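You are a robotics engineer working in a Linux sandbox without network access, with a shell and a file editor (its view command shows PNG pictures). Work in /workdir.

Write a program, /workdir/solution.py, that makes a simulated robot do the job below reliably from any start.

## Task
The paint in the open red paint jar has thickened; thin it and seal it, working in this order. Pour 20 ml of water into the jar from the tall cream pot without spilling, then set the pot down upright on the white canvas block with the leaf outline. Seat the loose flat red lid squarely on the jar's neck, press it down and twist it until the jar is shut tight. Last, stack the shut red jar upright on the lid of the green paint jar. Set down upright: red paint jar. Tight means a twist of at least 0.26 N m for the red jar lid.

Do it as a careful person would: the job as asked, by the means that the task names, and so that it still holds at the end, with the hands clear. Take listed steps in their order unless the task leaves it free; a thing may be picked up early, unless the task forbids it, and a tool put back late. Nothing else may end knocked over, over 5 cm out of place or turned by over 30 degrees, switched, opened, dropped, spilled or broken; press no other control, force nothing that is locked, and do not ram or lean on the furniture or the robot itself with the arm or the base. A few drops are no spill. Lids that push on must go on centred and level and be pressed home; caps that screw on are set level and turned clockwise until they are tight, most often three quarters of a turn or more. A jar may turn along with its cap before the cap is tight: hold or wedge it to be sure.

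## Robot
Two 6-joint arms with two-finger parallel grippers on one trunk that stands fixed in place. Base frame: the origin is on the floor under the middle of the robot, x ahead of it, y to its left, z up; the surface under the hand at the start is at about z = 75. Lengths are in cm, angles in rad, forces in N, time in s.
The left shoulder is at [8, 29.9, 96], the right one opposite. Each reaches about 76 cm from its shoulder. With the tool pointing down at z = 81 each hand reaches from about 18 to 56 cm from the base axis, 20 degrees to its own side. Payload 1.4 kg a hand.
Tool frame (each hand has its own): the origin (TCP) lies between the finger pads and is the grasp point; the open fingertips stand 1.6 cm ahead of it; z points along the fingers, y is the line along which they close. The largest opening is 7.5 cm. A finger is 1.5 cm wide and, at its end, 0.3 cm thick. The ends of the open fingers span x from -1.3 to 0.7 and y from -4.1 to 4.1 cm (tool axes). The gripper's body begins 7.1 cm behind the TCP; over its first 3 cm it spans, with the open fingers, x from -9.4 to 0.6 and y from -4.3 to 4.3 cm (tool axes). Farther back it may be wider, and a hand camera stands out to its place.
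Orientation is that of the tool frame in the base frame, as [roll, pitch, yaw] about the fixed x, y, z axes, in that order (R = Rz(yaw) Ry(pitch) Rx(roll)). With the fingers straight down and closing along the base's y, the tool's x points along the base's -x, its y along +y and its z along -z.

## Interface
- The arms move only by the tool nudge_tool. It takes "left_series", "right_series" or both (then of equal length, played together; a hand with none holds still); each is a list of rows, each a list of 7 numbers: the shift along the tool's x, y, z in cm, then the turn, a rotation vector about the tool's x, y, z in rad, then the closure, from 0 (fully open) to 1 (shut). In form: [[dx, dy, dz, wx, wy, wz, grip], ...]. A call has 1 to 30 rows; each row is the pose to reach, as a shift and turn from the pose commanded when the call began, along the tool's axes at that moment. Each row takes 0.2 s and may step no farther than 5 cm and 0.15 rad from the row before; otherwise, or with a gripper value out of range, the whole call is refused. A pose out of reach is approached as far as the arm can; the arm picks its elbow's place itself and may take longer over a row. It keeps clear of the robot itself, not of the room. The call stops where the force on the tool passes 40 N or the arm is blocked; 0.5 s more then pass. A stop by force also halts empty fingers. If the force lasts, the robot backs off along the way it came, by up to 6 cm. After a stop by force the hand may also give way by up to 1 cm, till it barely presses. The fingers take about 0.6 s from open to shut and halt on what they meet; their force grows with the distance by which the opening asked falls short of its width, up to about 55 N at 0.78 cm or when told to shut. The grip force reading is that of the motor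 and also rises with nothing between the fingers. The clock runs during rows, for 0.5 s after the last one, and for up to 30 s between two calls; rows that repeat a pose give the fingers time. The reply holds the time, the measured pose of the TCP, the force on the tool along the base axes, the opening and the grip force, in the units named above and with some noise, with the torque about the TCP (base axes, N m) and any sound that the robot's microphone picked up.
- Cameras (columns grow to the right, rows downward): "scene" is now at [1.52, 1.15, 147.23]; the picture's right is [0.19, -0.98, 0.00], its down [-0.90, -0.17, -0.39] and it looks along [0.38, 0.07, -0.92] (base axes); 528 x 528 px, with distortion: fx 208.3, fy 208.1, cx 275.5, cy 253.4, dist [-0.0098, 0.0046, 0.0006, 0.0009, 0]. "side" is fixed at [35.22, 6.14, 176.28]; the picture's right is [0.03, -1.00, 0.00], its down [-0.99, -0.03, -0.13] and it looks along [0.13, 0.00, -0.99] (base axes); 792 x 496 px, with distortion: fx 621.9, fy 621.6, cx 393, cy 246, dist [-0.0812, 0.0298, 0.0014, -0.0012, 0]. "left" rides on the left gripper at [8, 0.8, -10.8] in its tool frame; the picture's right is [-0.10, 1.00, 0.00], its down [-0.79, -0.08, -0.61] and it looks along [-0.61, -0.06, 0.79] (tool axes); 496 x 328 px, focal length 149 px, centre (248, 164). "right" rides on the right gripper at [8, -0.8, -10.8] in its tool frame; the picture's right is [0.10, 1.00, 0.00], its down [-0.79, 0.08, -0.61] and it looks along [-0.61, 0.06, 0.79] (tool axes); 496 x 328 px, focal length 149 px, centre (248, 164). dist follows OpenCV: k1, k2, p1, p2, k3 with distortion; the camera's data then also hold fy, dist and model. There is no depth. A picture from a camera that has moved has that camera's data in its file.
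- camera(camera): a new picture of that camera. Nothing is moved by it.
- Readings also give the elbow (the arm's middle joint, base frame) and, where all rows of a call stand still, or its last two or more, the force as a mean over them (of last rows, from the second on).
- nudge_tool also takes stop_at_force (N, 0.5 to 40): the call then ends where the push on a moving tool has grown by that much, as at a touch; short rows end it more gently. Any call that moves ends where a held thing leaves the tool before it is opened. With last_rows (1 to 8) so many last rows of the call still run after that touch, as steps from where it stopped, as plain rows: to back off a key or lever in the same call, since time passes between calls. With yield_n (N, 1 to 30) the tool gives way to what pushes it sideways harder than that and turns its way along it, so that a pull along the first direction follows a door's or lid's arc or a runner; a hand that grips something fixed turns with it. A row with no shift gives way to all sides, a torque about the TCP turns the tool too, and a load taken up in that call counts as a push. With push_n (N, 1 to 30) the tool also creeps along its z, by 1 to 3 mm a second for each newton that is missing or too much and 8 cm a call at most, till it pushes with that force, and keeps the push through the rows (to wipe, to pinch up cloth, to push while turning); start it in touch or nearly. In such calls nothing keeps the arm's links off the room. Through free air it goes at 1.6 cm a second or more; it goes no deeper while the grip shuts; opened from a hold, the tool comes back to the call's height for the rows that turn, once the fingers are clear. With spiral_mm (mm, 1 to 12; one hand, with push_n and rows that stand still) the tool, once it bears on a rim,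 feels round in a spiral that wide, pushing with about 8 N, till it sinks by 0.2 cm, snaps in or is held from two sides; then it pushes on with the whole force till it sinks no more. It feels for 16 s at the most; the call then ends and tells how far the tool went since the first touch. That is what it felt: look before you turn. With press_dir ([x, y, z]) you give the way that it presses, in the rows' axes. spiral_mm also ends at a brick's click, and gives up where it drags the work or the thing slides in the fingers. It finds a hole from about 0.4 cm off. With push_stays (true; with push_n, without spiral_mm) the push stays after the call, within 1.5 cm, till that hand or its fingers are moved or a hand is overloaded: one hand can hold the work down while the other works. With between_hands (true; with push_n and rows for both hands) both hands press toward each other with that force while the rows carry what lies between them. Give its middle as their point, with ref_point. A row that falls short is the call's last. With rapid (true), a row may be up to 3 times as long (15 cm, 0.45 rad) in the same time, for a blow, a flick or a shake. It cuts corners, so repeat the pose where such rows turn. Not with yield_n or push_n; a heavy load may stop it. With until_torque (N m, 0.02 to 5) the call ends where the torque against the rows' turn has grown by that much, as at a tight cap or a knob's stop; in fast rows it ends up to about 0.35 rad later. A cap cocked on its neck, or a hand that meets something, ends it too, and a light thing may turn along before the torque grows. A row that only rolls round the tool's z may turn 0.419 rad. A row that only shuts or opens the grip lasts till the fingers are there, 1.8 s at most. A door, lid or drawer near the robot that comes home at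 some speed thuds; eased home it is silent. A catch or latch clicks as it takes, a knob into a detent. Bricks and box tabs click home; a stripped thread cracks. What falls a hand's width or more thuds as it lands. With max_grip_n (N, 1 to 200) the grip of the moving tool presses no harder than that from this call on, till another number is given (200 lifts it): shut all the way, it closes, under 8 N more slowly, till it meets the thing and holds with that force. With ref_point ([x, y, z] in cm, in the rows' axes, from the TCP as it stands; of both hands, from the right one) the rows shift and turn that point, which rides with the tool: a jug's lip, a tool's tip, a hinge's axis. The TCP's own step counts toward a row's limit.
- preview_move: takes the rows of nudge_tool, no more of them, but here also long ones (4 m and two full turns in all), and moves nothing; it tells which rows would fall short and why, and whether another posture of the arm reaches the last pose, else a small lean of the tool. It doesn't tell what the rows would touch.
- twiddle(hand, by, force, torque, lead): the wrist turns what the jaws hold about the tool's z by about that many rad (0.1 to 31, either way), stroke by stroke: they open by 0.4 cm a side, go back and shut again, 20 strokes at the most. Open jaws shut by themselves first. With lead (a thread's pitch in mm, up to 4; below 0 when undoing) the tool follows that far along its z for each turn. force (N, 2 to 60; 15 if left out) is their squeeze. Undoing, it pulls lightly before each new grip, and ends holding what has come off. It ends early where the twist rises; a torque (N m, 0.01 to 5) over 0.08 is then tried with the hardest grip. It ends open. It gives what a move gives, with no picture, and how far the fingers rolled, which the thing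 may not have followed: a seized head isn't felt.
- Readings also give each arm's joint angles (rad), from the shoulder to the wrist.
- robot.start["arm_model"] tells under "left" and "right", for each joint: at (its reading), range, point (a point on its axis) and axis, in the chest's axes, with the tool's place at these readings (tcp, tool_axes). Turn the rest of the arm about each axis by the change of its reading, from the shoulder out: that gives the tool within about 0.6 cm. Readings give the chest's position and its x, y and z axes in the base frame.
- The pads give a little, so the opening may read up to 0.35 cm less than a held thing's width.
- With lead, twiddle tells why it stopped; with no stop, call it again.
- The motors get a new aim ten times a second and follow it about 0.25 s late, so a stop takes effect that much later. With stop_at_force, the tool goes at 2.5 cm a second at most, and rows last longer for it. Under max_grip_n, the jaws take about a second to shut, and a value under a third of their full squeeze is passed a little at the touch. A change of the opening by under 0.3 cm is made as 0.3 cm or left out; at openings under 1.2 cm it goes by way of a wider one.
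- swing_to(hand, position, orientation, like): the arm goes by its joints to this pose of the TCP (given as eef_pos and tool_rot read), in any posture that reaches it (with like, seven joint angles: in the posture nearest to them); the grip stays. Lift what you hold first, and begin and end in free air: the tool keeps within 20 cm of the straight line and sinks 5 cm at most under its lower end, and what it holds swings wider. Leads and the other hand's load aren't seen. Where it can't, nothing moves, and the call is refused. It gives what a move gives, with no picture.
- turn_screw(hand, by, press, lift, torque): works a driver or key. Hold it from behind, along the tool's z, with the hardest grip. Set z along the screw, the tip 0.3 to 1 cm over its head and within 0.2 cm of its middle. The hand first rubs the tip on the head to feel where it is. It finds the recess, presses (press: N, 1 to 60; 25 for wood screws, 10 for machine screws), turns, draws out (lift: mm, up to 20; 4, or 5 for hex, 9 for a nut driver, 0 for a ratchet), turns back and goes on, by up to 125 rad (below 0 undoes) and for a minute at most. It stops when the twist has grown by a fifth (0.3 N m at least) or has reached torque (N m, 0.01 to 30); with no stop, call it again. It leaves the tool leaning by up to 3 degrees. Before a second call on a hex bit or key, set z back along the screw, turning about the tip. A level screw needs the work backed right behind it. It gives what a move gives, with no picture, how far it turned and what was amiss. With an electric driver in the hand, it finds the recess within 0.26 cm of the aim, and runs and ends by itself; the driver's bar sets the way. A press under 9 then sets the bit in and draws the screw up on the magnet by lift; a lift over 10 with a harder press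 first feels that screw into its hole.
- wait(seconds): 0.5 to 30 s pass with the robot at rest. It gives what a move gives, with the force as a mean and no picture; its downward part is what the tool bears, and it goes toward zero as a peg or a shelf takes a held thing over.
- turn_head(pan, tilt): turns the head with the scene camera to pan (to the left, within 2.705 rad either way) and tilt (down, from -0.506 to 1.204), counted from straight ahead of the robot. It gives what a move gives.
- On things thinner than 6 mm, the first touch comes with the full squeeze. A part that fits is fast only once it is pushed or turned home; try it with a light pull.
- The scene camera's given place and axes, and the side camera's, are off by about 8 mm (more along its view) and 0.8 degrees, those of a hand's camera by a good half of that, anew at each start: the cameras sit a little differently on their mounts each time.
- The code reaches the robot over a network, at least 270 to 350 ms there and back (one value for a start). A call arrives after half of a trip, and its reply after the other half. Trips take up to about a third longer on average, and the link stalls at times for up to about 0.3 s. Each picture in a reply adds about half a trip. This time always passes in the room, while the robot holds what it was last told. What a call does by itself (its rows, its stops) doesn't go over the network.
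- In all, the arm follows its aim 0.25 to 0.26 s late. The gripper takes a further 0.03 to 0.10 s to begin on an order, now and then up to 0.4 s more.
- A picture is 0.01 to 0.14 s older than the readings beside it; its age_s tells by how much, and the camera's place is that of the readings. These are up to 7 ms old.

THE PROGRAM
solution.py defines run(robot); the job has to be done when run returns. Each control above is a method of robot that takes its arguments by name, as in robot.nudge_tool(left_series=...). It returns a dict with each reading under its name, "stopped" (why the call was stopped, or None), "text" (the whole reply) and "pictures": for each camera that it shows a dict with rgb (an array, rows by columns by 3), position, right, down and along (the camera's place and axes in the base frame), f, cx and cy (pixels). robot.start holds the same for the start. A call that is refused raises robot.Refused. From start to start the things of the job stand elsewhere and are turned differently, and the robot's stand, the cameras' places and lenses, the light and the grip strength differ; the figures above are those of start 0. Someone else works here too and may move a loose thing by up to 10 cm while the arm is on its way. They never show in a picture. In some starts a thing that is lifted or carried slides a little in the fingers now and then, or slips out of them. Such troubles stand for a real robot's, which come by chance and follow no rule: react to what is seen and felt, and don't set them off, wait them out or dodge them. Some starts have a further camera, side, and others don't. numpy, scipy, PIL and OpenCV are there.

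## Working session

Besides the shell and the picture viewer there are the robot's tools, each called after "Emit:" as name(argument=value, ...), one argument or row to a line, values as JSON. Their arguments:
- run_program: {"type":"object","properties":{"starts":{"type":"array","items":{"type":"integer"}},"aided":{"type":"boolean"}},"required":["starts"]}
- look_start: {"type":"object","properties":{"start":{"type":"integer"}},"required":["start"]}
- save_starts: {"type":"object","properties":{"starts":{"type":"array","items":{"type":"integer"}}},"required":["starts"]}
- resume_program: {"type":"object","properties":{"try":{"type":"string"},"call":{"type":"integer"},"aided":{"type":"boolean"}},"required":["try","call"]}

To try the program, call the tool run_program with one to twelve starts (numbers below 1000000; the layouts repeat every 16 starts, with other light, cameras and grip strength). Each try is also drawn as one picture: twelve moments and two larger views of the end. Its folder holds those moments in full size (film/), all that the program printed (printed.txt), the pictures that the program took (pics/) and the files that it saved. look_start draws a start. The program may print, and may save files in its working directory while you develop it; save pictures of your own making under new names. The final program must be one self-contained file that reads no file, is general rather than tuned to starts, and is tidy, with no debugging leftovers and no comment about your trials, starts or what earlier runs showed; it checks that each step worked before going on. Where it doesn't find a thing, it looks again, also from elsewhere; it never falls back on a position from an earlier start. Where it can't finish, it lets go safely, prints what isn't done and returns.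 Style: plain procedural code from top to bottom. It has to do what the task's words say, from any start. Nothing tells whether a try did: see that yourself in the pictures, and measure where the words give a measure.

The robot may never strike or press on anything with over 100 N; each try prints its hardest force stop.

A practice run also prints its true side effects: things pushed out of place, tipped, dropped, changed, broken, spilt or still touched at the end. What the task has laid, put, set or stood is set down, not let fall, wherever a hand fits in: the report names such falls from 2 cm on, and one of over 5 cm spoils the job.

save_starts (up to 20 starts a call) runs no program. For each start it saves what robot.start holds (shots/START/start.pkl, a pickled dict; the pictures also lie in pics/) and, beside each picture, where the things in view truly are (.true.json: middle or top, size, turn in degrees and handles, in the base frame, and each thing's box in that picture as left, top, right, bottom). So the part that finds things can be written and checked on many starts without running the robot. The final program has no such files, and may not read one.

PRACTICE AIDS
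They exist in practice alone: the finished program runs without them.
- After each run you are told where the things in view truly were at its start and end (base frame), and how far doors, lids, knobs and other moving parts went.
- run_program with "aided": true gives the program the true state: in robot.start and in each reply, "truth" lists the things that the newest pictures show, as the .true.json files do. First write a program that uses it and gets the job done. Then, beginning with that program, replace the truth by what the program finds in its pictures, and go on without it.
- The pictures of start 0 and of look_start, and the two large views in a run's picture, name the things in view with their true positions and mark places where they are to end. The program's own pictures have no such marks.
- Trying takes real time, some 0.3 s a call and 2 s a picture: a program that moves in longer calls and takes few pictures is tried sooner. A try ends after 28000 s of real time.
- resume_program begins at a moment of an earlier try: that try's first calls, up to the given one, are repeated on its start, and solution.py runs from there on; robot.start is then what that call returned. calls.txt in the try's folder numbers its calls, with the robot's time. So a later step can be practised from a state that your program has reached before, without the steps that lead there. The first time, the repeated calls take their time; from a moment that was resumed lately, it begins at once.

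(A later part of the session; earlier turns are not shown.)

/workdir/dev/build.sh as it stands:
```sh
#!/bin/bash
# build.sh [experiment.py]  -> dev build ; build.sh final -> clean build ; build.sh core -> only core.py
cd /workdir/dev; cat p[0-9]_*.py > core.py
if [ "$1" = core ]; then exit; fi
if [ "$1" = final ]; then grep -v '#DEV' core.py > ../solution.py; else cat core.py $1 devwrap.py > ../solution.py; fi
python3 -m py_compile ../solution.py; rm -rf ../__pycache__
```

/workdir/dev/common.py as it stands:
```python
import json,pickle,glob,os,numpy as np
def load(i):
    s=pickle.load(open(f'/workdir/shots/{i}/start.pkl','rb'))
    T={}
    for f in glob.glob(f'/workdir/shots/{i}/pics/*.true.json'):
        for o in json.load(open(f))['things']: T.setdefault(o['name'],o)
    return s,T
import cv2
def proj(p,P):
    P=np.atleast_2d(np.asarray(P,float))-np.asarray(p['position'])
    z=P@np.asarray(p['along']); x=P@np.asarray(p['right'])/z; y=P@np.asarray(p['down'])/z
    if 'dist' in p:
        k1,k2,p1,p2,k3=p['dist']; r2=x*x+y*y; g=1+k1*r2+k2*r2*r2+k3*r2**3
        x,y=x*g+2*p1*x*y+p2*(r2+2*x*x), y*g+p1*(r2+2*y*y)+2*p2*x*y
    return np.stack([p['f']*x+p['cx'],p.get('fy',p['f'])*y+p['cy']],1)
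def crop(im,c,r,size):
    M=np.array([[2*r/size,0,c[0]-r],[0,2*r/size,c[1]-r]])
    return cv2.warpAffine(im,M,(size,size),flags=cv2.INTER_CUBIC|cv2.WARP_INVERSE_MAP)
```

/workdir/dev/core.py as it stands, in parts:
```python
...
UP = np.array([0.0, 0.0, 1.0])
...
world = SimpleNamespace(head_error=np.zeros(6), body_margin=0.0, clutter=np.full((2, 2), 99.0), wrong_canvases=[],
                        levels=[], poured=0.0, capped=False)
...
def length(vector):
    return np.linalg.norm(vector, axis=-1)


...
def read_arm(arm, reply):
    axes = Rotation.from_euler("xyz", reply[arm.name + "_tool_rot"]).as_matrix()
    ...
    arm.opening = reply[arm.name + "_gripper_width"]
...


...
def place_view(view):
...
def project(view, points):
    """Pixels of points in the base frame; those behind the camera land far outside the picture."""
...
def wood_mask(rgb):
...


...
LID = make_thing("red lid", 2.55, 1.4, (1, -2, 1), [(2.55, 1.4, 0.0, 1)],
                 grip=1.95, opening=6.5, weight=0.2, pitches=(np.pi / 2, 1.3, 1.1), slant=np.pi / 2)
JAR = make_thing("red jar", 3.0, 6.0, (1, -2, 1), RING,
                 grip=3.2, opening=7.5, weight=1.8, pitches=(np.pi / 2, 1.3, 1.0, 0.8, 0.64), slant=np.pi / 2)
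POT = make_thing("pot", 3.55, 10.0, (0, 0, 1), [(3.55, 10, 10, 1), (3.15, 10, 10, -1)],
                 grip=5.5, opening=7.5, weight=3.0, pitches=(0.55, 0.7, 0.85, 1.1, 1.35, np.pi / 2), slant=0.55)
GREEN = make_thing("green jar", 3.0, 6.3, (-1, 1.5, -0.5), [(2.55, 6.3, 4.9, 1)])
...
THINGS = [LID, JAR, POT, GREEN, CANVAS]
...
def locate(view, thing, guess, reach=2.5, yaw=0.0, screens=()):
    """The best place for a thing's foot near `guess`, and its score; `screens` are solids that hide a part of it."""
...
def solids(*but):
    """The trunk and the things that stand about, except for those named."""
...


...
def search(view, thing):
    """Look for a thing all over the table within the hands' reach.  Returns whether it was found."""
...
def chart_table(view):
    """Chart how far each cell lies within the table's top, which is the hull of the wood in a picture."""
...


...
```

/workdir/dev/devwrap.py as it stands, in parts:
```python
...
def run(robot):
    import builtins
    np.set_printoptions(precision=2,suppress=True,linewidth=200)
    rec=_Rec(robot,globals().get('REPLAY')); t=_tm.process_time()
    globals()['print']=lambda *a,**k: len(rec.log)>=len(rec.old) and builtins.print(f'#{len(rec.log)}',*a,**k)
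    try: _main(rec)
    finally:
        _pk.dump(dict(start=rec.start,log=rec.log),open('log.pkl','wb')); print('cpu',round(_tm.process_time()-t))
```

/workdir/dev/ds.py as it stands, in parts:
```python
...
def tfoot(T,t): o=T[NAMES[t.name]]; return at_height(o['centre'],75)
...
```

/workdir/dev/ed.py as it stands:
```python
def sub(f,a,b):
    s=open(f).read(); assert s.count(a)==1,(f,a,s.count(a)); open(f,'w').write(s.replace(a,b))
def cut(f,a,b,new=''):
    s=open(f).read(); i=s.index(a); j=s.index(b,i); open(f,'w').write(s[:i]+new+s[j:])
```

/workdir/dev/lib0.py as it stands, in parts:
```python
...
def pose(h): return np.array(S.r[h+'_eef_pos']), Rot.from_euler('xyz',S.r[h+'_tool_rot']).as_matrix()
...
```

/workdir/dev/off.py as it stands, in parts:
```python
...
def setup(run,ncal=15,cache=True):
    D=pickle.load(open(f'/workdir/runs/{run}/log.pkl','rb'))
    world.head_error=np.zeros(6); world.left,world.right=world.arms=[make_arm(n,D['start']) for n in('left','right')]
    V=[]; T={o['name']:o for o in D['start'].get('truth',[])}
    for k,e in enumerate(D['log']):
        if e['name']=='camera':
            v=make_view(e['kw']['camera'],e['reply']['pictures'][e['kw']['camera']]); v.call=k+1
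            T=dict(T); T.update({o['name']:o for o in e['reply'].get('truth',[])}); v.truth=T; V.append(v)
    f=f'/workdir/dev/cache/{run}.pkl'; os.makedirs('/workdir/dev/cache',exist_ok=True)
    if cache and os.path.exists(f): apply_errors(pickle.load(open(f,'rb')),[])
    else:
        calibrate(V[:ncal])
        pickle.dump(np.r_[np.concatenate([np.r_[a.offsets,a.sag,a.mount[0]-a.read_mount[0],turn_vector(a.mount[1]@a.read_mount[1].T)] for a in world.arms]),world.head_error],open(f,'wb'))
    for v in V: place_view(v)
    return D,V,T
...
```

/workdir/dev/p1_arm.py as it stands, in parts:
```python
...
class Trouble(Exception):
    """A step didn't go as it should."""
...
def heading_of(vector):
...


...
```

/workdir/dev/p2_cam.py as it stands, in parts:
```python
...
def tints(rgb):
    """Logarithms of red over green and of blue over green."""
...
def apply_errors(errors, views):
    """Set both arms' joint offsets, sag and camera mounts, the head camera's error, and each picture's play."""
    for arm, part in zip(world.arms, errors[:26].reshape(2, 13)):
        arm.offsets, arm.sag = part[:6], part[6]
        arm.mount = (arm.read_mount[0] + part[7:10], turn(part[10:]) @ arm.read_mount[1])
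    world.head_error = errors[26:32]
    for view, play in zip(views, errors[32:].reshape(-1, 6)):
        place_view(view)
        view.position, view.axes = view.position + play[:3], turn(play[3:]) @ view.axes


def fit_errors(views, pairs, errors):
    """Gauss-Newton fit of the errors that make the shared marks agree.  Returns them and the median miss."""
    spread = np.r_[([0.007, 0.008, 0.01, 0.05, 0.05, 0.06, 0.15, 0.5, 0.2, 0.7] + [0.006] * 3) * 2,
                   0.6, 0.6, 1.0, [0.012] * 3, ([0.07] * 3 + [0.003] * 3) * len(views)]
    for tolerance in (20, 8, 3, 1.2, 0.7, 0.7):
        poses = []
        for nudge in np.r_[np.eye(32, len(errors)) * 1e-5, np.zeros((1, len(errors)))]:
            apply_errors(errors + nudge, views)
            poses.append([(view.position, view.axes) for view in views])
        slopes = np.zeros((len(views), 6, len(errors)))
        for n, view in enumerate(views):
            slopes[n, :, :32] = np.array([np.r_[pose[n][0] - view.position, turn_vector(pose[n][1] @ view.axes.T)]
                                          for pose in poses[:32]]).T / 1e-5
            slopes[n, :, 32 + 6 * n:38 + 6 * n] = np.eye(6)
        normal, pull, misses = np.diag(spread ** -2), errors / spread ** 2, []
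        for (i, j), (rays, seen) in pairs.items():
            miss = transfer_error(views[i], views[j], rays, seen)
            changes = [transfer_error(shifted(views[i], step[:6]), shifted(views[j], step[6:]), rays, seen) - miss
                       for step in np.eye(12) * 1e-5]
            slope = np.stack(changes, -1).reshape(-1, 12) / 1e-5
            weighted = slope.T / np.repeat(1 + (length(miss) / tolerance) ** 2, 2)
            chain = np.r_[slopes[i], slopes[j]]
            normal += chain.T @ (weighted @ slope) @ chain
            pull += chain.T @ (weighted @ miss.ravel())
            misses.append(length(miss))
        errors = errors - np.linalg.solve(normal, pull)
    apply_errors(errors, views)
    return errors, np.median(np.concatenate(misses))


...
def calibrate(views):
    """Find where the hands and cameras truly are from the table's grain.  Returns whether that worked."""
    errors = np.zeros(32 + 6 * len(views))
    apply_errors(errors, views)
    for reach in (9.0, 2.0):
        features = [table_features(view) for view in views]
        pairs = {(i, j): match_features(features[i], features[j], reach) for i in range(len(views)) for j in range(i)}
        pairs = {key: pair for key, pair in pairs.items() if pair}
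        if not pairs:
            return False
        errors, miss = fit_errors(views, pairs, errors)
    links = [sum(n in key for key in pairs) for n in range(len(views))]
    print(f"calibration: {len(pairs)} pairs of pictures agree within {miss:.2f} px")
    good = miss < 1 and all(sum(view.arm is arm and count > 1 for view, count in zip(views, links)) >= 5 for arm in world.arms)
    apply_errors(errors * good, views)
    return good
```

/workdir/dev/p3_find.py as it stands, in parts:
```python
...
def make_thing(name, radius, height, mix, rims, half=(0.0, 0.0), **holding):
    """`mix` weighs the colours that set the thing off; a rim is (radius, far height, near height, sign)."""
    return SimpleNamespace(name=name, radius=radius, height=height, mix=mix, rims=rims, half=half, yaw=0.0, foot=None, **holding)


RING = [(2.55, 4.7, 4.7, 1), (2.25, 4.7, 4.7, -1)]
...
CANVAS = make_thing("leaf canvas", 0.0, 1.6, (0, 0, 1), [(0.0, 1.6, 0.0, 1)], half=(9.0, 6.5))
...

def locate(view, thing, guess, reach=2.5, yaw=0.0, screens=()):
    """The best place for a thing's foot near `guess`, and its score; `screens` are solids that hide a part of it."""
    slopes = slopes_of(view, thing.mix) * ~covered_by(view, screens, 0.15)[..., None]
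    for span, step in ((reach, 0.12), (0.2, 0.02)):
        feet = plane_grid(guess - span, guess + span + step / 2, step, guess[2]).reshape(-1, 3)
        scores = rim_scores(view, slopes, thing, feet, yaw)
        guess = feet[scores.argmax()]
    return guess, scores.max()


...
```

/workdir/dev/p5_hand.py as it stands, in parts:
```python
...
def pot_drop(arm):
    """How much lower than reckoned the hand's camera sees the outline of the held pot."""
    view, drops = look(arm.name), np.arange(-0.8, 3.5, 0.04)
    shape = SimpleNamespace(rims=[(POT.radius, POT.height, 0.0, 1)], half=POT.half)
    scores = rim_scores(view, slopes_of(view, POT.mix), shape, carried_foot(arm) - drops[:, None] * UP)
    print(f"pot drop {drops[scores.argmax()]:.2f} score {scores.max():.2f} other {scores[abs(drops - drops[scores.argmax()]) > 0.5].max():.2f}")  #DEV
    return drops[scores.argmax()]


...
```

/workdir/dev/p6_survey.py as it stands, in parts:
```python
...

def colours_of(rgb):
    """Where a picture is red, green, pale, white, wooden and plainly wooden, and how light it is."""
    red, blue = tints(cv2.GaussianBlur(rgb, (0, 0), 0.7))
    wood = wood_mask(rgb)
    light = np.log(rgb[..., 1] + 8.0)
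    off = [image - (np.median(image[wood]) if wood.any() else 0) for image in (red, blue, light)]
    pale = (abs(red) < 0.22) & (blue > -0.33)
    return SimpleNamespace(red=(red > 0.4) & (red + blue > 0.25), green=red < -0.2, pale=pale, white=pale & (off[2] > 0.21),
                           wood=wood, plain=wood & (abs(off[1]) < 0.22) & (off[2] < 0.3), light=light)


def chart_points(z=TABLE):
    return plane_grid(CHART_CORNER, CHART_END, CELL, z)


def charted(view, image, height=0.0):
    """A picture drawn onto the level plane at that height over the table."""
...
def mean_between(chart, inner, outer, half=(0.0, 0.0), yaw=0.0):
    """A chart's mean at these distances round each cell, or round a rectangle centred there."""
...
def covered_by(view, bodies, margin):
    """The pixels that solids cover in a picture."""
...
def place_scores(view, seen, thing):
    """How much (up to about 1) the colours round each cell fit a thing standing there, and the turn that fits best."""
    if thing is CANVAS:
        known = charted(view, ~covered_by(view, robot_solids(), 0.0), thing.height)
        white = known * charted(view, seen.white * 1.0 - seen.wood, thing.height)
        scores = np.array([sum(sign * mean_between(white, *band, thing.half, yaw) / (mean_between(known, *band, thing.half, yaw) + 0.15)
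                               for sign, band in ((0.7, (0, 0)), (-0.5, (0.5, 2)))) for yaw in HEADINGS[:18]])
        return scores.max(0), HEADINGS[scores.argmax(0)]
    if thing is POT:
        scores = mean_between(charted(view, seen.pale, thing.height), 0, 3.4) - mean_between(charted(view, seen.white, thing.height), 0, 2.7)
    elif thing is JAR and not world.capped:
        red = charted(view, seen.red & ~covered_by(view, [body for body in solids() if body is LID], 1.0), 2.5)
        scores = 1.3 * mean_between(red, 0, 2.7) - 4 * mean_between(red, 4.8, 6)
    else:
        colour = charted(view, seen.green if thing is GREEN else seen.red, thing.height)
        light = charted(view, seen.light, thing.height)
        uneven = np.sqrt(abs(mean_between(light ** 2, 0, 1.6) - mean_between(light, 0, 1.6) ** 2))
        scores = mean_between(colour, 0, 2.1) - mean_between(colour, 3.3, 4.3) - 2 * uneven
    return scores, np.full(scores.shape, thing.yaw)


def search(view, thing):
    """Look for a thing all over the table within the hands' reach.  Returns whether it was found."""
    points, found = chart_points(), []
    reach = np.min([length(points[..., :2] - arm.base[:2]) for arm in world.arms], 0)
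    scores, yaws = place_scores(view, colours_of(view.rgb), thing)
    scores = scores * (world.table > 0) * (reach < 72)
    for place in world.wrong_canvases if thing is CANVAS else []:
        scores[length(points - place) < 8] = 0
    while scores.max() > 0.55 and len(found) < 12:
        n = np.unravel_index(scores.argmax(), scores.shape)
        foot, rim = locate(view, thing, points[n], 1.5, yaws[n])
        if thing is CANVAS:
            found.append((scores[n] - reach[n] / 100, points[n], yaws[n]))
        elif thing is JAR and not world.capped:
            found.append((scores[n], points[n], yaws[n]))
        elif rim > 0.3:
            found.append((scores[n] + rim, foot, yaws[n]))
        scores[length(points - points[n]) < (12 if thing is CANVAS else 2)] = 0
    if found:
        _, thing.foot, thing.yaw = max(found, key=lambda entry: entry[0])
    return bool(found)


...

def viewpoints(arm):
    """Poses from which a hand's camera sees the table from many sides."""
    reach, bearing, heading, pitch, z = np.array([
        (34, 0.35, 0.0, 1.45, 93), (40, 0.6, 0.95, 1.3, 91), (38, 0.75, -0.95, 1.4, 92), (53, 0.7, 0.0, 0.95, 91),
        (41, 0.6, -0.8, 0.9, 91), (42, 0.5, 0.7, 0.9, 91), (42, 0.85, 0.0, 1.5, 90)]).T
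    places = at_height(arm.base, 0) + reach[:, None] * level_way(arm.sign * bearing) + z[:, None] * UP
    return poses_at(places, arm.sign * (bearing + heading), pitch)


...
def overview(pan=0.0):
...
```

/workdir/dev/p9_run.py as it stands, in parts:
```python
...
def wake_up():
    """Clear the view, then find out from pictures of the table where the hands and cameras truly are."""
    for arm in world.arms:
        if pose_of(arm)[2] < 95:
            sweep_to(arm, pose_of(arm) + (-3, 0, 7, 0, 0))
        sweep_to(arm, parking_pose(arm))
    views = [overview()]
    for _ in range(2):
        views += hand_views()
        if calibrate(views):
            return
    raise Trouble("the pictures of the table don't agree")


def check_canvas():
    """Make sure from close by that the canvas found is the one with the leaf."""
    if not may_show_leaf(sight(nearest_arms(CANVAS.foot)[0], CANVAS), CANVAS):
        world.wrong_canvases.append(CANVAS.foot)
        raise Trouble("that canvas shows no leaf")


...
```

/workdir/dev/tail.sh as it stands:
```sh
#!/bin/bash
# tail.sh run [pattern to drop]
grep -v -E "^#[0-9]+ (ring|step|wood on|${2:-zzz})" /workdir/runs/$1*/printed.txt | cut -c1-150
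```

View /workdir/dev/m.png

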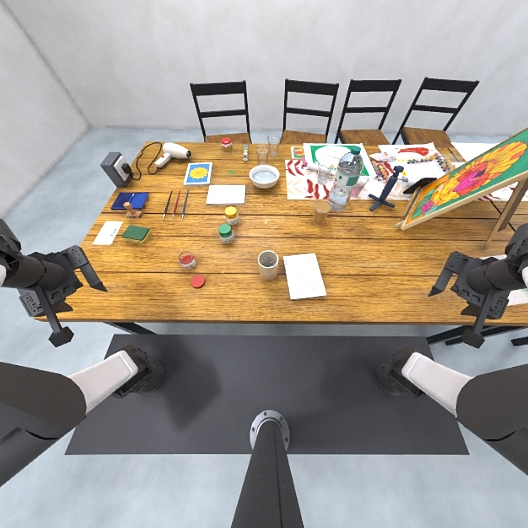

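```bash
cd /workdir/dev; cat > t60.py <<'E'
from off import *
import ds,time
def align_head(view, close_views):
    """Correct the head camera's pose so that it shows the round things where the hands' cameras saw them."""
    tops, pixels = [], []
    for thing in (LID, POT, GREEN):
        if search(view, thing):
            nearest = sorted(close_views, key=lambda close: length(project(close, thing.foot) - close.middle * (1, 0.6)))[:5]
            foot, score = max([locate(close, thing, thing.foot, reach=4.0) for close in nearest], key=lambda fit: fit[1])
            print('%.2f'%score,end=' ')
            if score > 0.45:
                tops.append(foot + thing.height * UP)
                pixels.append(project(view, thing.foot + thing.height * UP))
    def misses(error):
        world.head_error = error
        place_view(view)
        return np.r_[np.ravel([project(view, top) - pixel for top, pixel in zip(tops, pixels)]) / 0.7, error / (0.6, 0.6, 1.0, 0.012, 0.012, 0.012)]
    misses(least_squares(misses, np.zeros(6), loss="soft_l1").x)
def quality(V,v):
    # head's view of true places against the hands' frame
    A,B=[],[]
    for t in (LID,POT,GREEN):
        g=ds.tfoot(v.truth,t); f,s=max([locate(c,t,g,3) for c in V[1:15]],key=lambda x:x[1])
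        if s>.45: A.append(g); B.append(f)
    return np.mean(np.subtract(B,A),0)
def err(v,off):
    o=[]
    for t in THINGS:
        t.foot=None
    for t in THINGS: o.append(length(t.foot-ds.tfoot(v.truth,t)-off) if search(v,t) else 9)
    return np.array(o)
np.set_printoptions(precision=1)
for r in sorted(os.listdir('../runs')):
    if r[:3] not in('038','040','042'): continue
    D,V,T=setup(r); v=V[15]
    for a in world.arms: read_arm(a,D['log'][v.call-2]['reply'])
    chart_table(v); off=quality(V,v); e0=err(v,off)
    world.head_error=np.zeros(6); place_view(v); e1=err(v,off); t0=time.time(); align_head(v,V[1:15]); dt=time.time()-t0
    print(r,'sift',e0,'raw',e1,'things',err(v,off),'%.1fs'%dt)
E
python3 t60.py
```

```text
0.91 0.95 0.82 038_start100 sift [0.5 0.9 0.  0.5 0.3] raw [0.8 0.8 1.1 0.8 1.3] things [0.3 0.2 0.3 0.3 0.6] 3.5s
0.89 0.94 0.84 038_start101 sift [0.2 0.4 0.2 0.6 0.5] raw [0.9 0.6 1.2 1.5 1.5] things [0.3 0.5 0.1 0.2 0.3] 4.8s
0.91 0.90 0.80 038_start96 sift [0.6 0.3 0.2 0.8 1.1] raw [1.  1.5 1.3 2.  1.6] things [0.4 0.3 0.1 0.7 0.3] 3.2s
0.97 0.96 0.82 038_start97 sift [0.3 0.3 0.4 0.6 0.6] raw [2.1 2.2 1.8 2.1 1.8] things [0.5 0.6 0.3 0.4 0.2] 3.2s
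0.90 0.94 0.91 038_start98 sift [0.3 0.2 0.3 0.5 0.5] raw [2.3 2.5 2.4 3.3 2.1] things [0.  0.2 0.1 0.6 0.1] 4.8s
0.95 0.93 0.82 038_start99 sift [0.1 0.3 0.1 0.6 0.2] raw [0.9 1.1 0.9 1.7 0.8] things [0.1 0.3 0.  0.4 0.2] 4.6s
0.96 0.96 0.85 040_start102 sift [0.  0.9 0.1 0.3 0.4] raw [1.  1.8 1.3 1.4 1.4] things [0.1 0.6 0.2 0.1 0.4] 3.5s
0.94 0.96 0.85 040_start104 sift [0.4 0.3 0.  0.4 0.2] raw [1.6 1.7 1.5 0.9 1.5] things [0.2 0.3 0.  0.6 0.2] 3.9s
0.93 0.94 0.83 040_start105 sift [0.7 1.2 0.5 0.7 1.4] raw [2.3 2.1 2.1 1.8 1.8] things [0.3 0.6 0.3 0.8 1.2] 4.6s
0.89 0.96 0.86 040_start106 sift [0.1 0.2 0.  0.1 0.2] raw [0.4 0.6 0.4 1.2 0.2] things [0.1 0.3 0.  0.1 0.2] 4.4s
0.91 0.92 0.83 040_start108 sift [0.4 0.2 0.3 0.2 0.7] raw [0.2 0.1 0.2 0.5 0.3] things [0.  0.1 0.3 0.2 0.4] 3.1s
0.97 0.97 0.83 040_start97 sift [0.1 0.2 0.1 0.2 0.3] raw [1.7 1.8 1.4 1.6 1.4] things [0.1 0.3 0.1 0.1 0.3] 3.6s
0.89 0.94 0.81 042_start101 sift [0.4 0.6 0.1 0.3 0.4] raw [0.8 0.8 1.1 1.3 1.3] things [0.4 0.7 0.2 0.1 0.1] 5.1s
0.92 0.71 0.82 042_start103 sift [0.1 0.5 0.2 0.5 0.4] raw [1.6 1.5 1.5 1.4 1.8] things [0.2 0.3 0.2 0.5 0.5] 3.1s
0.92 0.96 0.83 042_start105 sift [0.6 1.  0.5 0.6 1.6] raw [2.3 2.2 2.1 1.8 1.9] things [0.2 0.5 0.4 0.5 1. ] 4.8s
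0.96 0.91 0.78 042_start107 sift [3.1 3.4 1.4 2.1 1.3] raw [3.  3.1 2.  2.3 2.2] things [0.4 0.4 0.4 0.4 0.9] 5.8s
0.96 0.96 0.82 042_start110 sift [0.6 0.8 0.4 0.4 0.6] raw [2.7 3.1 2.3 2.4 2.4] things [0.5 0.8 0.3 0.1 0.3] 4.1s
0.90 0.92 0.89 042_start98 sift [0.1 0.1 0.3 0.5 0.4] raw [2.3 2.5 2.4 3.4 2.1] things [0.2 0.1 0.3 0.6 0.3] 5.0s
```

```bash
cd /workdir/dev; grep -n "head_error\|32\b\|26\b" p*.py off.py | cut -c1-170; grep -c align_head p*.py; sed -n '/^def sight/,/^def check_still/p' p5_hand.py
```

```text
p1_arm.py:25:world = SimpleNamespace(head_error=np.zeros(6), body_margin=0.0, clutter=np.full((2, 2), 99.0), wrong_canvases=[],
p2_cam.py:25:        view.position = view.given[0] + view.given[1] @ world.head_error[:3]
p2_cam.py:26:        view.axes = view.given[1] @ turn(world.head_error[3:])
p2_cam.py:48:    return cv2.remap(image, pixels.astype(np.float32), None, cv2.INTER_LINEAR)
p2_cam.py:58:    logs = np.log(rgb.astype(np.float32) + 8)
p2_cam.py:74:    grey = cv2.remap(cv2.cvtColor(view.rgb, cv2.COLOR_RGB2GRAY), pixels.astype(np.float32), None, cv2.INTER_CUBIC)
p2_cam.py:112:    for arm, part in zip(world.arms, errors[:26].reshape(2, 13)):
p2_cam.py:115:    world.head_error = errors[26:32]
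p2_cam.py:116:    for view, play in zip(views, errors[32:].reshape(-1, 6)):
p2_cam.py:127:        for nudge in np.r_[np.eye(32, len(errors)) * 1e-5, np.zeros((1, len(errors)))]:
p2_cam.py:132:            slopes[n, :, :32] = np.array([np.r_[pose[n][0] - view.position, turn_vector(pose[n][1] @ view.axes.T)]
p2_cam.py:133:                                          for pose in poses[:32]]).T / 1e-5
p2_cam.py:134:            slopes[n, :, 32 + 6 * n:38 + 6 * n] = np.eye(6)
p2_cam.py:157:    errors = np.zeros(32 + 6 * len(views))
p3_find.py:22:    image = view.rgb.astype(np.float32) @ np.float32(mix)
p3_find.py:77:    grey = rgb[..., 1].astype(np.float32)
p5_hand.py:51:    share = sample(colours_of(view.rgb).plain.astype(np.float32), project(view, places)).mean()
p6_survey.py:22:    return sample(image.astype(np.float32), project(view, chart_points(TABLE + height)))
p6_survey.py:35:    hull = cv2.convexHull(np.round(pixels).astype(np.int32))
p8_gauge.py:39:    glow = sample_finely(view.rgb.astype(np.float32), project(view, wall)) @ (2, -1, 0)
off.py:8:    world.head_error=np.zeros(6); world.left,world.right=world.arms=[make_arm(n,D['start']) for n in('left','right')]
off.py:18:        pickle.dump(np.r_[np.concatenate([np.r_[a.offsets,a.sag,a.mount[0]-a.read_mount[0],turn_vector(a.mount[1]@a.read_mount[1].T)] for a in world.arms]),worl
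p1_arm.py:0
p2_cam.py:0
p3_find.py:0
p4_plan.py:0
p5_hand.py:0
p6_survey.py:0
p7_pour.py:0
p8_gauge.py:0
p8_seal.py:0
p9_run.py:0
def sight(arm, thing, near=None):
    """Look closely at a thing and correct its place.  Returns the view."""
    if not mate_of(arm).load:
        park(mate_of(arm))
    near = np.r_[thing.foot, heading_of(thing.foot - arm.base), 1.0] if near is None else near
    travel(arm, lookout(arm, thing, near), CARRYING_SPEED if arm.load else 14)
    pause()
    view = look(arm.name)
    yaws = thing.yaw + np.array((-0.1, -0.05, 0, 0.05, 0.1) if thing is CANVAS else (0,))
    foot, score, yaw = max([(*locate(view, thing, thing.foot, yaw=yaw), yaw) for yaw in yaws], key=lambda fit: fit[1])
    print(f"sight {thing.name} {foot} moved {foot - thing.foot} score {score:.2f}")  #DEV
    if score < 0.2:
        raise Trouble(f"the {thing.name} isn't where it was")
    thing.foot, thing.yaw = foot, bare_side(view, foot) if thing is JAR else yaw
    return view


def check_still_there(arm, thing):
```

```bash
cd /workdir/dev; python3 - <<'E'
from ed import *
sub('p2_cam.py',"""    world.head_error = errors[26:32]
    for view, play in zip(views, errors[32:].reshape(-1, 6)):""","""    for view, play in zip(views, errors[26:].reshape(-1, 6)):""")
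sub('p2_cam.py',"sag and camera mounts, the head camera's error, and each picture's play.","sag and camera mounts, and each picture's play.")
sub('p2_cam.py',"""                   0.6, 0.6, 1.0, [0.012] * 3, ([0.07]""","""                   ([0.07]""")
s=open('p2_cam.py').read()
s=s.replace("np.eye(32, len","np.eye(26, len").replace("slopes[n, :, :32]","slopes[n, :, :26]").replace("poses[:32]","poses[:26]").replace("32 + 6 * n:38 + 6 * n","26 + 6 * n:32 + 6 * n").replace("np.zeros(32 + 6","np.zeros(26 + 6").replace("where the hands and cameras truly are from","where the hands and their cameras truly are from")
s=s.replace("chain = np.r_[slopes[i], slopes[j]]","both = np.r_[slopes[i], slopes[j]]").replace("chain.T @ (weighted @ slope) @ chain","both.T @ (weighted @ slope) @ both").replace("pull += chain.T","pull += both.T")
open('p2_cam.py','w').write(s)
sub('p6_survey.py','''def viewpoints(arm):''','''def align_head(view, close_views):
    """Correct the head camera's pose so that it shows the round things where the hands' cameras saw them."""
    tops, pixels = [], []
    chart_table(view)
    for thing in (LID, POT, GREEN):
        if search(view, thing):
            nearest = sorted(close_views, key=lambda close: length(project(close, thing.foot) - close.middle * (1, 0.6)))[:5]
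            foot, score = max([locate(close, thing, thing.foot, reach=4.0) for close in nearest], key=lambda fit: fit[1])
            if score > 0.5:
                tops.append(foot + thing.height * UP)
                pixels.append(project(view, thing.foot + thing.height * UP))
    world.head_error = least_squares(head_misses, np.zeros(6), loss="soft_l1", args=(view, tops, pixels)).x


def head_misses(error, view, points, pixels):
    """How far, each against its usual size, the points miss their pixels and the head camera is off its given pose."""
    world.head_error = error
    place_view(view)
    misses = [project(view, point) - pixel for point, pixel in zip(points, pixels)]
    return np.r_[np.ravel(misses) / 0.7, error / (0.6, 0.6, 1.0, 0.012, 0.012, 0.012)]


def viewpoints(arm):''')
sub('p9_run.py','''    views = [overview()]
''','''    views = []
''')
sub('p9_run.py','''        if calibrate(views):
            return
''','''        if calibrate(views):
            return align_head(overview(), views)
''')
sub('off.py',"apply_errors(pickle.load(open(f,'rb')),[])","e=pickle.load(open(f,'rb')); apply_errors(e[:26],[]); world.head_error=e[26:32]")
sub('off.py',"        calibrate(V[:ncal])\n","        H=[v for v in V if v.arm][:14]; calibrate(H); align_head([v for v in V if not v.arm and v.call>H[-1].call][0],H)\n")
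E
./build.sh core; cat > t57.py <<'E'
from off import *
import ds
S=pickle.load(open('cache/scenes.pkl','rb'))
def variants(v,seen):
    red,blue=tints(cv2.GaussianBlur(v.rgb,(0,0),.5)); free=~covered_by(v,[b for b in solids() if b is LID],1.0)
    wood=np.median((red+blue)[seen.wood])
    r=np.clip((red+blue-wood-.2)/.4,0,1)*np.clip((red-.15)/.2,0,1)*free
    r2=np.clip((red+blue-wood-.1)/.3,0,1)*np.clip((red-.2)/.2,0,1)*free
    out=[]
    for im in (r,r2):
        c=charted(v,im,4.7)
        out.append(1.3*mean_between(c,1.8,2.7)-.5*mean_between(c,3.3,4.3)-3*mean_between(c,5.3,6.5))
    c=charted(v,r2,3.8); out.append(1.3*mean_between(c,0,2.7)-4*mean_between(c,4.8,6))
    return out
for r in S:
    for b in S[r]:
        v,world.arms=pickle.loads(b); world.left,world.right=world.arms
        for t in THINGS: t.foot=None
        if v.truth['red jar lid']['centre'][2]>77 or v.truth['red paint jar']['centre'][2]>79 or v.truth['red paint jar']['tilt']>20 or r[:3] in('027','035'): continue
        chart_table(v); search(v,LID); search(v,GREEN); P=chart_points()
        ref=np.mean([t.foot-ds.tfoot(v.truth,t) for t in (LID,GREEN) if t.foot is not None],0); f=ds.tfoot(v.truth,JAR)+ref
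        reach=np.min([length(P[...,:2]-a.base[:2]) for a in world.arms],0); d=length(P-f); o=[]
        for sc in variants(v,colours_of(v.rgb)):
            sc=sc*(world.table>0)*(reach<72); n=np.unravel_index((sc*(d<4)).argmax(),sc.shape)
            o.append('%.2f/%.2f e%.1f'%(sc[n],sc[d>6].max(),d[n]))
        if min(float(x[:4]) for x in o)<.85 or max(float(x[5:9]) for x in o)>.4 or max(float(x[-3:]) for x in o)>1: print(r[:3],r[9:],v.call,*o,sep='  ')
E
python3 t57.py
```

```text
028  98  4  0.83/0.23 e0.5  0.86/0.29 e0.5  1.01/0.30 e0.2
028  99  4  0.94/0.63 e0.9  1.04/0.58 e0.6  1.18/0.74 e0.4
028  100  4  0.78/0.22 e1.0  0.84/0.33 e1.0  0.97/0.29 e0.7
028  101  4  0.82/0.23 e0.2  0.93/0.32 e0.2  1.04/0.33 e0.2
028  102  5  1.18/0.28 e2.5  1.16/0.33 e3.0  1.28/0.34 e1.3
028  103  4  1.15/0.26 e1.3  1.09/0.32 e1.0  1.19/0.30 e0.7
028  105  4  0.70/0.22 e0.6  0.88/0.30 e0.8  0.98/0.32 e0.8
028  107  5  0.75/0.21 e0.7  0.87/0.31 e0.7  1.04/0.37 e0.2
028  108  4  1.20/0.53 e1.1  1.15/0.55 e1.5  1.29/0.32 e0.8
028  110  5  0.78/0.33 e0.5  0.91/0.30 e0.4  1.05/0.30 e0.4
034  103  50  1.13/0.25 e1.5  1.03/0.32 e1.5  1.16/0.32 e0.8
036  100  50  0.80/0.21 e1.0  0.88/0.33 e1.0  0.98/0.30 e0.6
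036  101  50  0.80/0.23 e0.4  0.91/0.34 e0.1  1.03/0.34 e0.1
036  101  57  0.80/0.22 e0.4  0.91/0.33 e0.1  1.04/0.35 e0.1
036  101  59  0.79/0.27 e0.3  0.89/0.30 e0.1  1.01/0.28 e0.1
036  101  92  0.83/0.23 e0.7  0.95/0.35 e0.4  1.05/0.35 e0.1
036  96  51  0.94/0.24 e1.7  0.95/0.28 e1.7  1.16/0.19 e1.0
036  98  50  0.83/0.22 e0.4  0.87/0.29 e0.4  1.02/0.31 e0.1
036  98  57  0.82/0.23 e0.4  0.86/0.30 e0.4  1.02/0.31 e0.1
036  98  64  0.83/0.22 e0.3  0.87/0.29 e0.3  1.02/0.31 e0.1
036  98  66  0.81/0.25 e0.8  0.89/0.28 e0.5  1.03/0.29 e0.5
037  96  51  0.94/0.24 e1.7  0.95/0.28 e1.7  1.16/0.19 e1.0
038  100  50  0.81/0.18 e0.9  0.88/0.29 e0.9  0.97/0.23 e0.6
038  101  50  0.80/0.23 e0.4  0.91/0.34 e0.1  1.03/0.34 e0.1
038  96  52  0.95/0.24 e1.8  0.95/0.28 e1.6  1.17/0.20 e1.0
038  97  50  1.19/0.50 e1.3  1.19/0.49 e1.7  1.30/0.51 e1.0
038  97  120  0.51/0.50 e0.4  0.77/0.50 e0.4  0.57/0.52 e0.1
038  97  122  0.62/0.61 e0.4  0.92/0.61 e0.2  0.65/0.58 e0.3
038  97  124  0.57/0.49 e0.3  0.86/0.48 e0.3  0.62/0.49 e0.0
038  98  50  0.83/0.23 e0.4  0.87/0.30 e0.4  1.02/0.31 e0.1
038  99  50  0.96/0.64 e0.9  1.05/0.58 e0.9  1.18/0.73 e0.4
040  102  51  1.18/0.28 e2.7  1.16/0.32 e3.2  1.28/0.31 e1.8
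040  105  51  0.70/0.22 e0.7  0.88/0.30 e0.7  0.98/0.32 e0.7
040  108  50  1.19/0.53 e1.3  1.16/0.54 e1.7  1.29/0.33 e1.0
040  97  50  1.20/0.45 e1.6  1.20/0.44 e1.6  1.30/0.47 e1.0
042  101  50  0.82/0.23 e0.5  0.93/0.32 e0.2  1.03/0.32 e0.2
042  103  50  1.14/0.25 e1.6  1.05/0.29 e1.2  1.17/0.29 e0.9
042  103  147  1.22/0.25 e1.5  1.17/0.30 e1.5  1.28/0.29 e1.2
042  105  51  0.70/0.21 e0.9  0.88/0.29 e0.5  0.98/0.31 e0.5
042  105  149  1.12/0.20 e1.2  1.01/0.29 e1.2  1.09/0.31 e1.2
042  107  51  0.82/0.21 e0.8  0.90/0.31 e0.8  1.09/0.38 e0.2
042  110  51  0.78/0.36 e0.3  0.91/0.33 e0.3  1.05/0.30 e0.2
042  98  50  0.82/0.23 e0.8  0.87/0.29 e0.3  1.01/0.31 e0.3
```

```bash
cd /workdir/dev; python3 - <<'E'
from ed import *
sub('p6_survey.py','''        red = charted(view, seen.red & ~covered_by(view, [body for body in solids() if body is LID], 1.0), 2.5)
''','''        red = charted(view, seen.reddish * ~covered_by(view, [body for body in solids() if body is LID], 1.0), 3.9)
''')
cut('p6_survey.py','def colours_of(','def chart_points(','''def colours_of(rgb):
    """Where a picture is red, green, pale, white, wooden and plainly wooden, and how reddish and how light it is."""
    red, blue = tints(cv2.GaussianBlur(rgb, (0, 0), 0.7))
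    wood = wood_mask(rgb)
    light = np.log(rgb[..., 1] + 8.0)
    redder, bluer, lighter = [image - (np.median(image[wood]) if wood.any() else 0) for image in (red, blue, light)]
    pale = (abs(red) < 0.22) & (blue > -0.33)
    return SimpleNamespace(
        red=(red > 0.4) & (red + blue > 0.25), green=red < -0.2, pale=pale, white=pale & (lighter > 0.21),
        wood=wood, plain=wood & (abs(bluer) < 0.22) & (lighter < 0.3), light=light,
        reddish=np.clip((redder + bluer - 0.1) / 0.3, 0, 1) * np.clip((red - 0.2) / 0.2, 0, 1))


''')
sub('p6_survey.py','''    for place in world.wrong_canvases if thing is CANVAS else []:
        scores[length(points - place) < 8] = 0
    while scores.max() > 0.55''','''    for place, trust in thing.doubts:
        scores[length(points - place) < (8 if thing is CANVAS else 3)] *= trust
    while scores.max() > 0.52''')
sub('p1_arm.py',''' wrong_canvases=[],
                        levels''',''' levels''')
sub('p9_run.py',"world.wrong_canvases.append(CANVAS.foot)","CANVAS.doubts.append((CANVAS.foot, 0.0))")
sub('p3_find.py','''half=half, yaw=0.0, foot=None, **holding)''','''half=half,
                           yaw=0.0, foot=None, doubts=[], **holding)''')
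sub('p5_hand.py','''    near = np.r_[thing.foot, heading_of(thing.foot - arm.base), 1.0] if near is None else near
''','''    near = np.r_[thing.foot, heading_of(thing.foot - arm.base), 1.0] if near is None else near
    thing.doubts.append((thing.foot, 0.85))
''')
sub('p5_hand.py','locate(view, thing, thing.foot, yaw=yaw)','locate(view, thing, thing.foot, 3.2, yaw)')
sub('p5_hand.py','''    if score < 0.2:
        raise Trouble(f"the {thing.name} isn't where it was")
''','''    if score < (0.2 if thing.rims is RING else 0.4):
        raise Trouble(f"the {thing.name} isn't where it was")
    thing.doubts = [(place, trust) for place, trust in thing.doubts if not trust]
''')
sub('p5_hand.py','np.arange(-0.8, 3.5, 0.04)','np.arange(-1.4, 3.5, 0.04)')
sub('p3_find.py','def locate(view, thing, guess, reach=2.5,','def locate(view, thing, guess, reach,')
E
./build.sh core; grep -h "sight" ../runs/0{38,40,42}*/printed.txt | grep -v "red jar" | awk '{print $NF, $3,$4}' | sort | head -5; cat > t57.py <<'E'
from off import *
import ds
S=pickle.load(open('cache/scenes.pkl','rb'))
for r in S:
    for b in S[r]:
        v,world.arms=pickle.loads(b); world.left,world.right=world.arms
        for t in THINGS: t.foot=None
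        if v.truth['red jar lid']['centre'][2]>77 or v.truth['red paint jar']['centre'][2]>79 or v.truth['red paint jar']['tilt']>20: continue
        chart_table(v); search(v,LID); search(v,GREEN); ok=search(v,JAR)
        ref=np.mean([t.foot-ds.tfoot(v.truth,t) for t in (LID,GREEN) if t.foot is not None],0)
        e=length((JAR.foot-ds.tfoot(v.truth,JAR)-ref)[:2]) if ok else 99
        if e>1: print(r[:3],r[9:],v.call,'%.1f'%e,end=' | ')
E
python3 t57.py; python3 sim.py 5 | cut -c1-200; ./build.sh x0.py
```

```text
0.46 pot [32.59
0.63 green jar
0.63 pot [32.93
0.65 green jar
0.66 pot [32.97
027 97 4 1.1 | 028 102 5 1.8 | 036 96 51 1.1 | 037 96 51 1.1 | 038 96 52 1.0 | 040 102 51 1.8 | 040 108 50 1.0 | 040 97 50 1.3 | 042 103 147 1.2 | 042 105 149 1.2 | 5:0 2s grips 6 gap -0.3 done 
```

```bash
cd /workdir/dev; python3 - <<'E'
from ed import *
sub('p5_hand.py','thing.rims is RING else 0.4','thing.rims is RING else 0.33')
sub('devwrap.py',"""    globals()['print']=lambda *a,**k: len(rec.log)>=len(rec.old) and builtins.print(f'#{len(rec.log)}',*a,**k)
""","""    _f=open('debug.txt','w')
    def _p(*a,**k):
        if len(rec.log)<len(rec.old): return
        builtins.print(f'#{len(rec.log)}',*a,**k,file=_f,flush=True)
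        if globals().get('REPLAY') or not str(a[0]).startswith(('sight','set down','level','pot drop','tilt','touch','lid in','twisted','meeting','turned','stacked','pot on','wood','plan ','ring','(','canvas w','mouth','calib','cpu')): builtins.print(f'#{len(rec.log)}',*a,**k)
    globals()['print']=_p
""")
sub('tail.sh','printed.txt','debug.txt')
E
./build.sh x0.py
```

```text
(no output)
```

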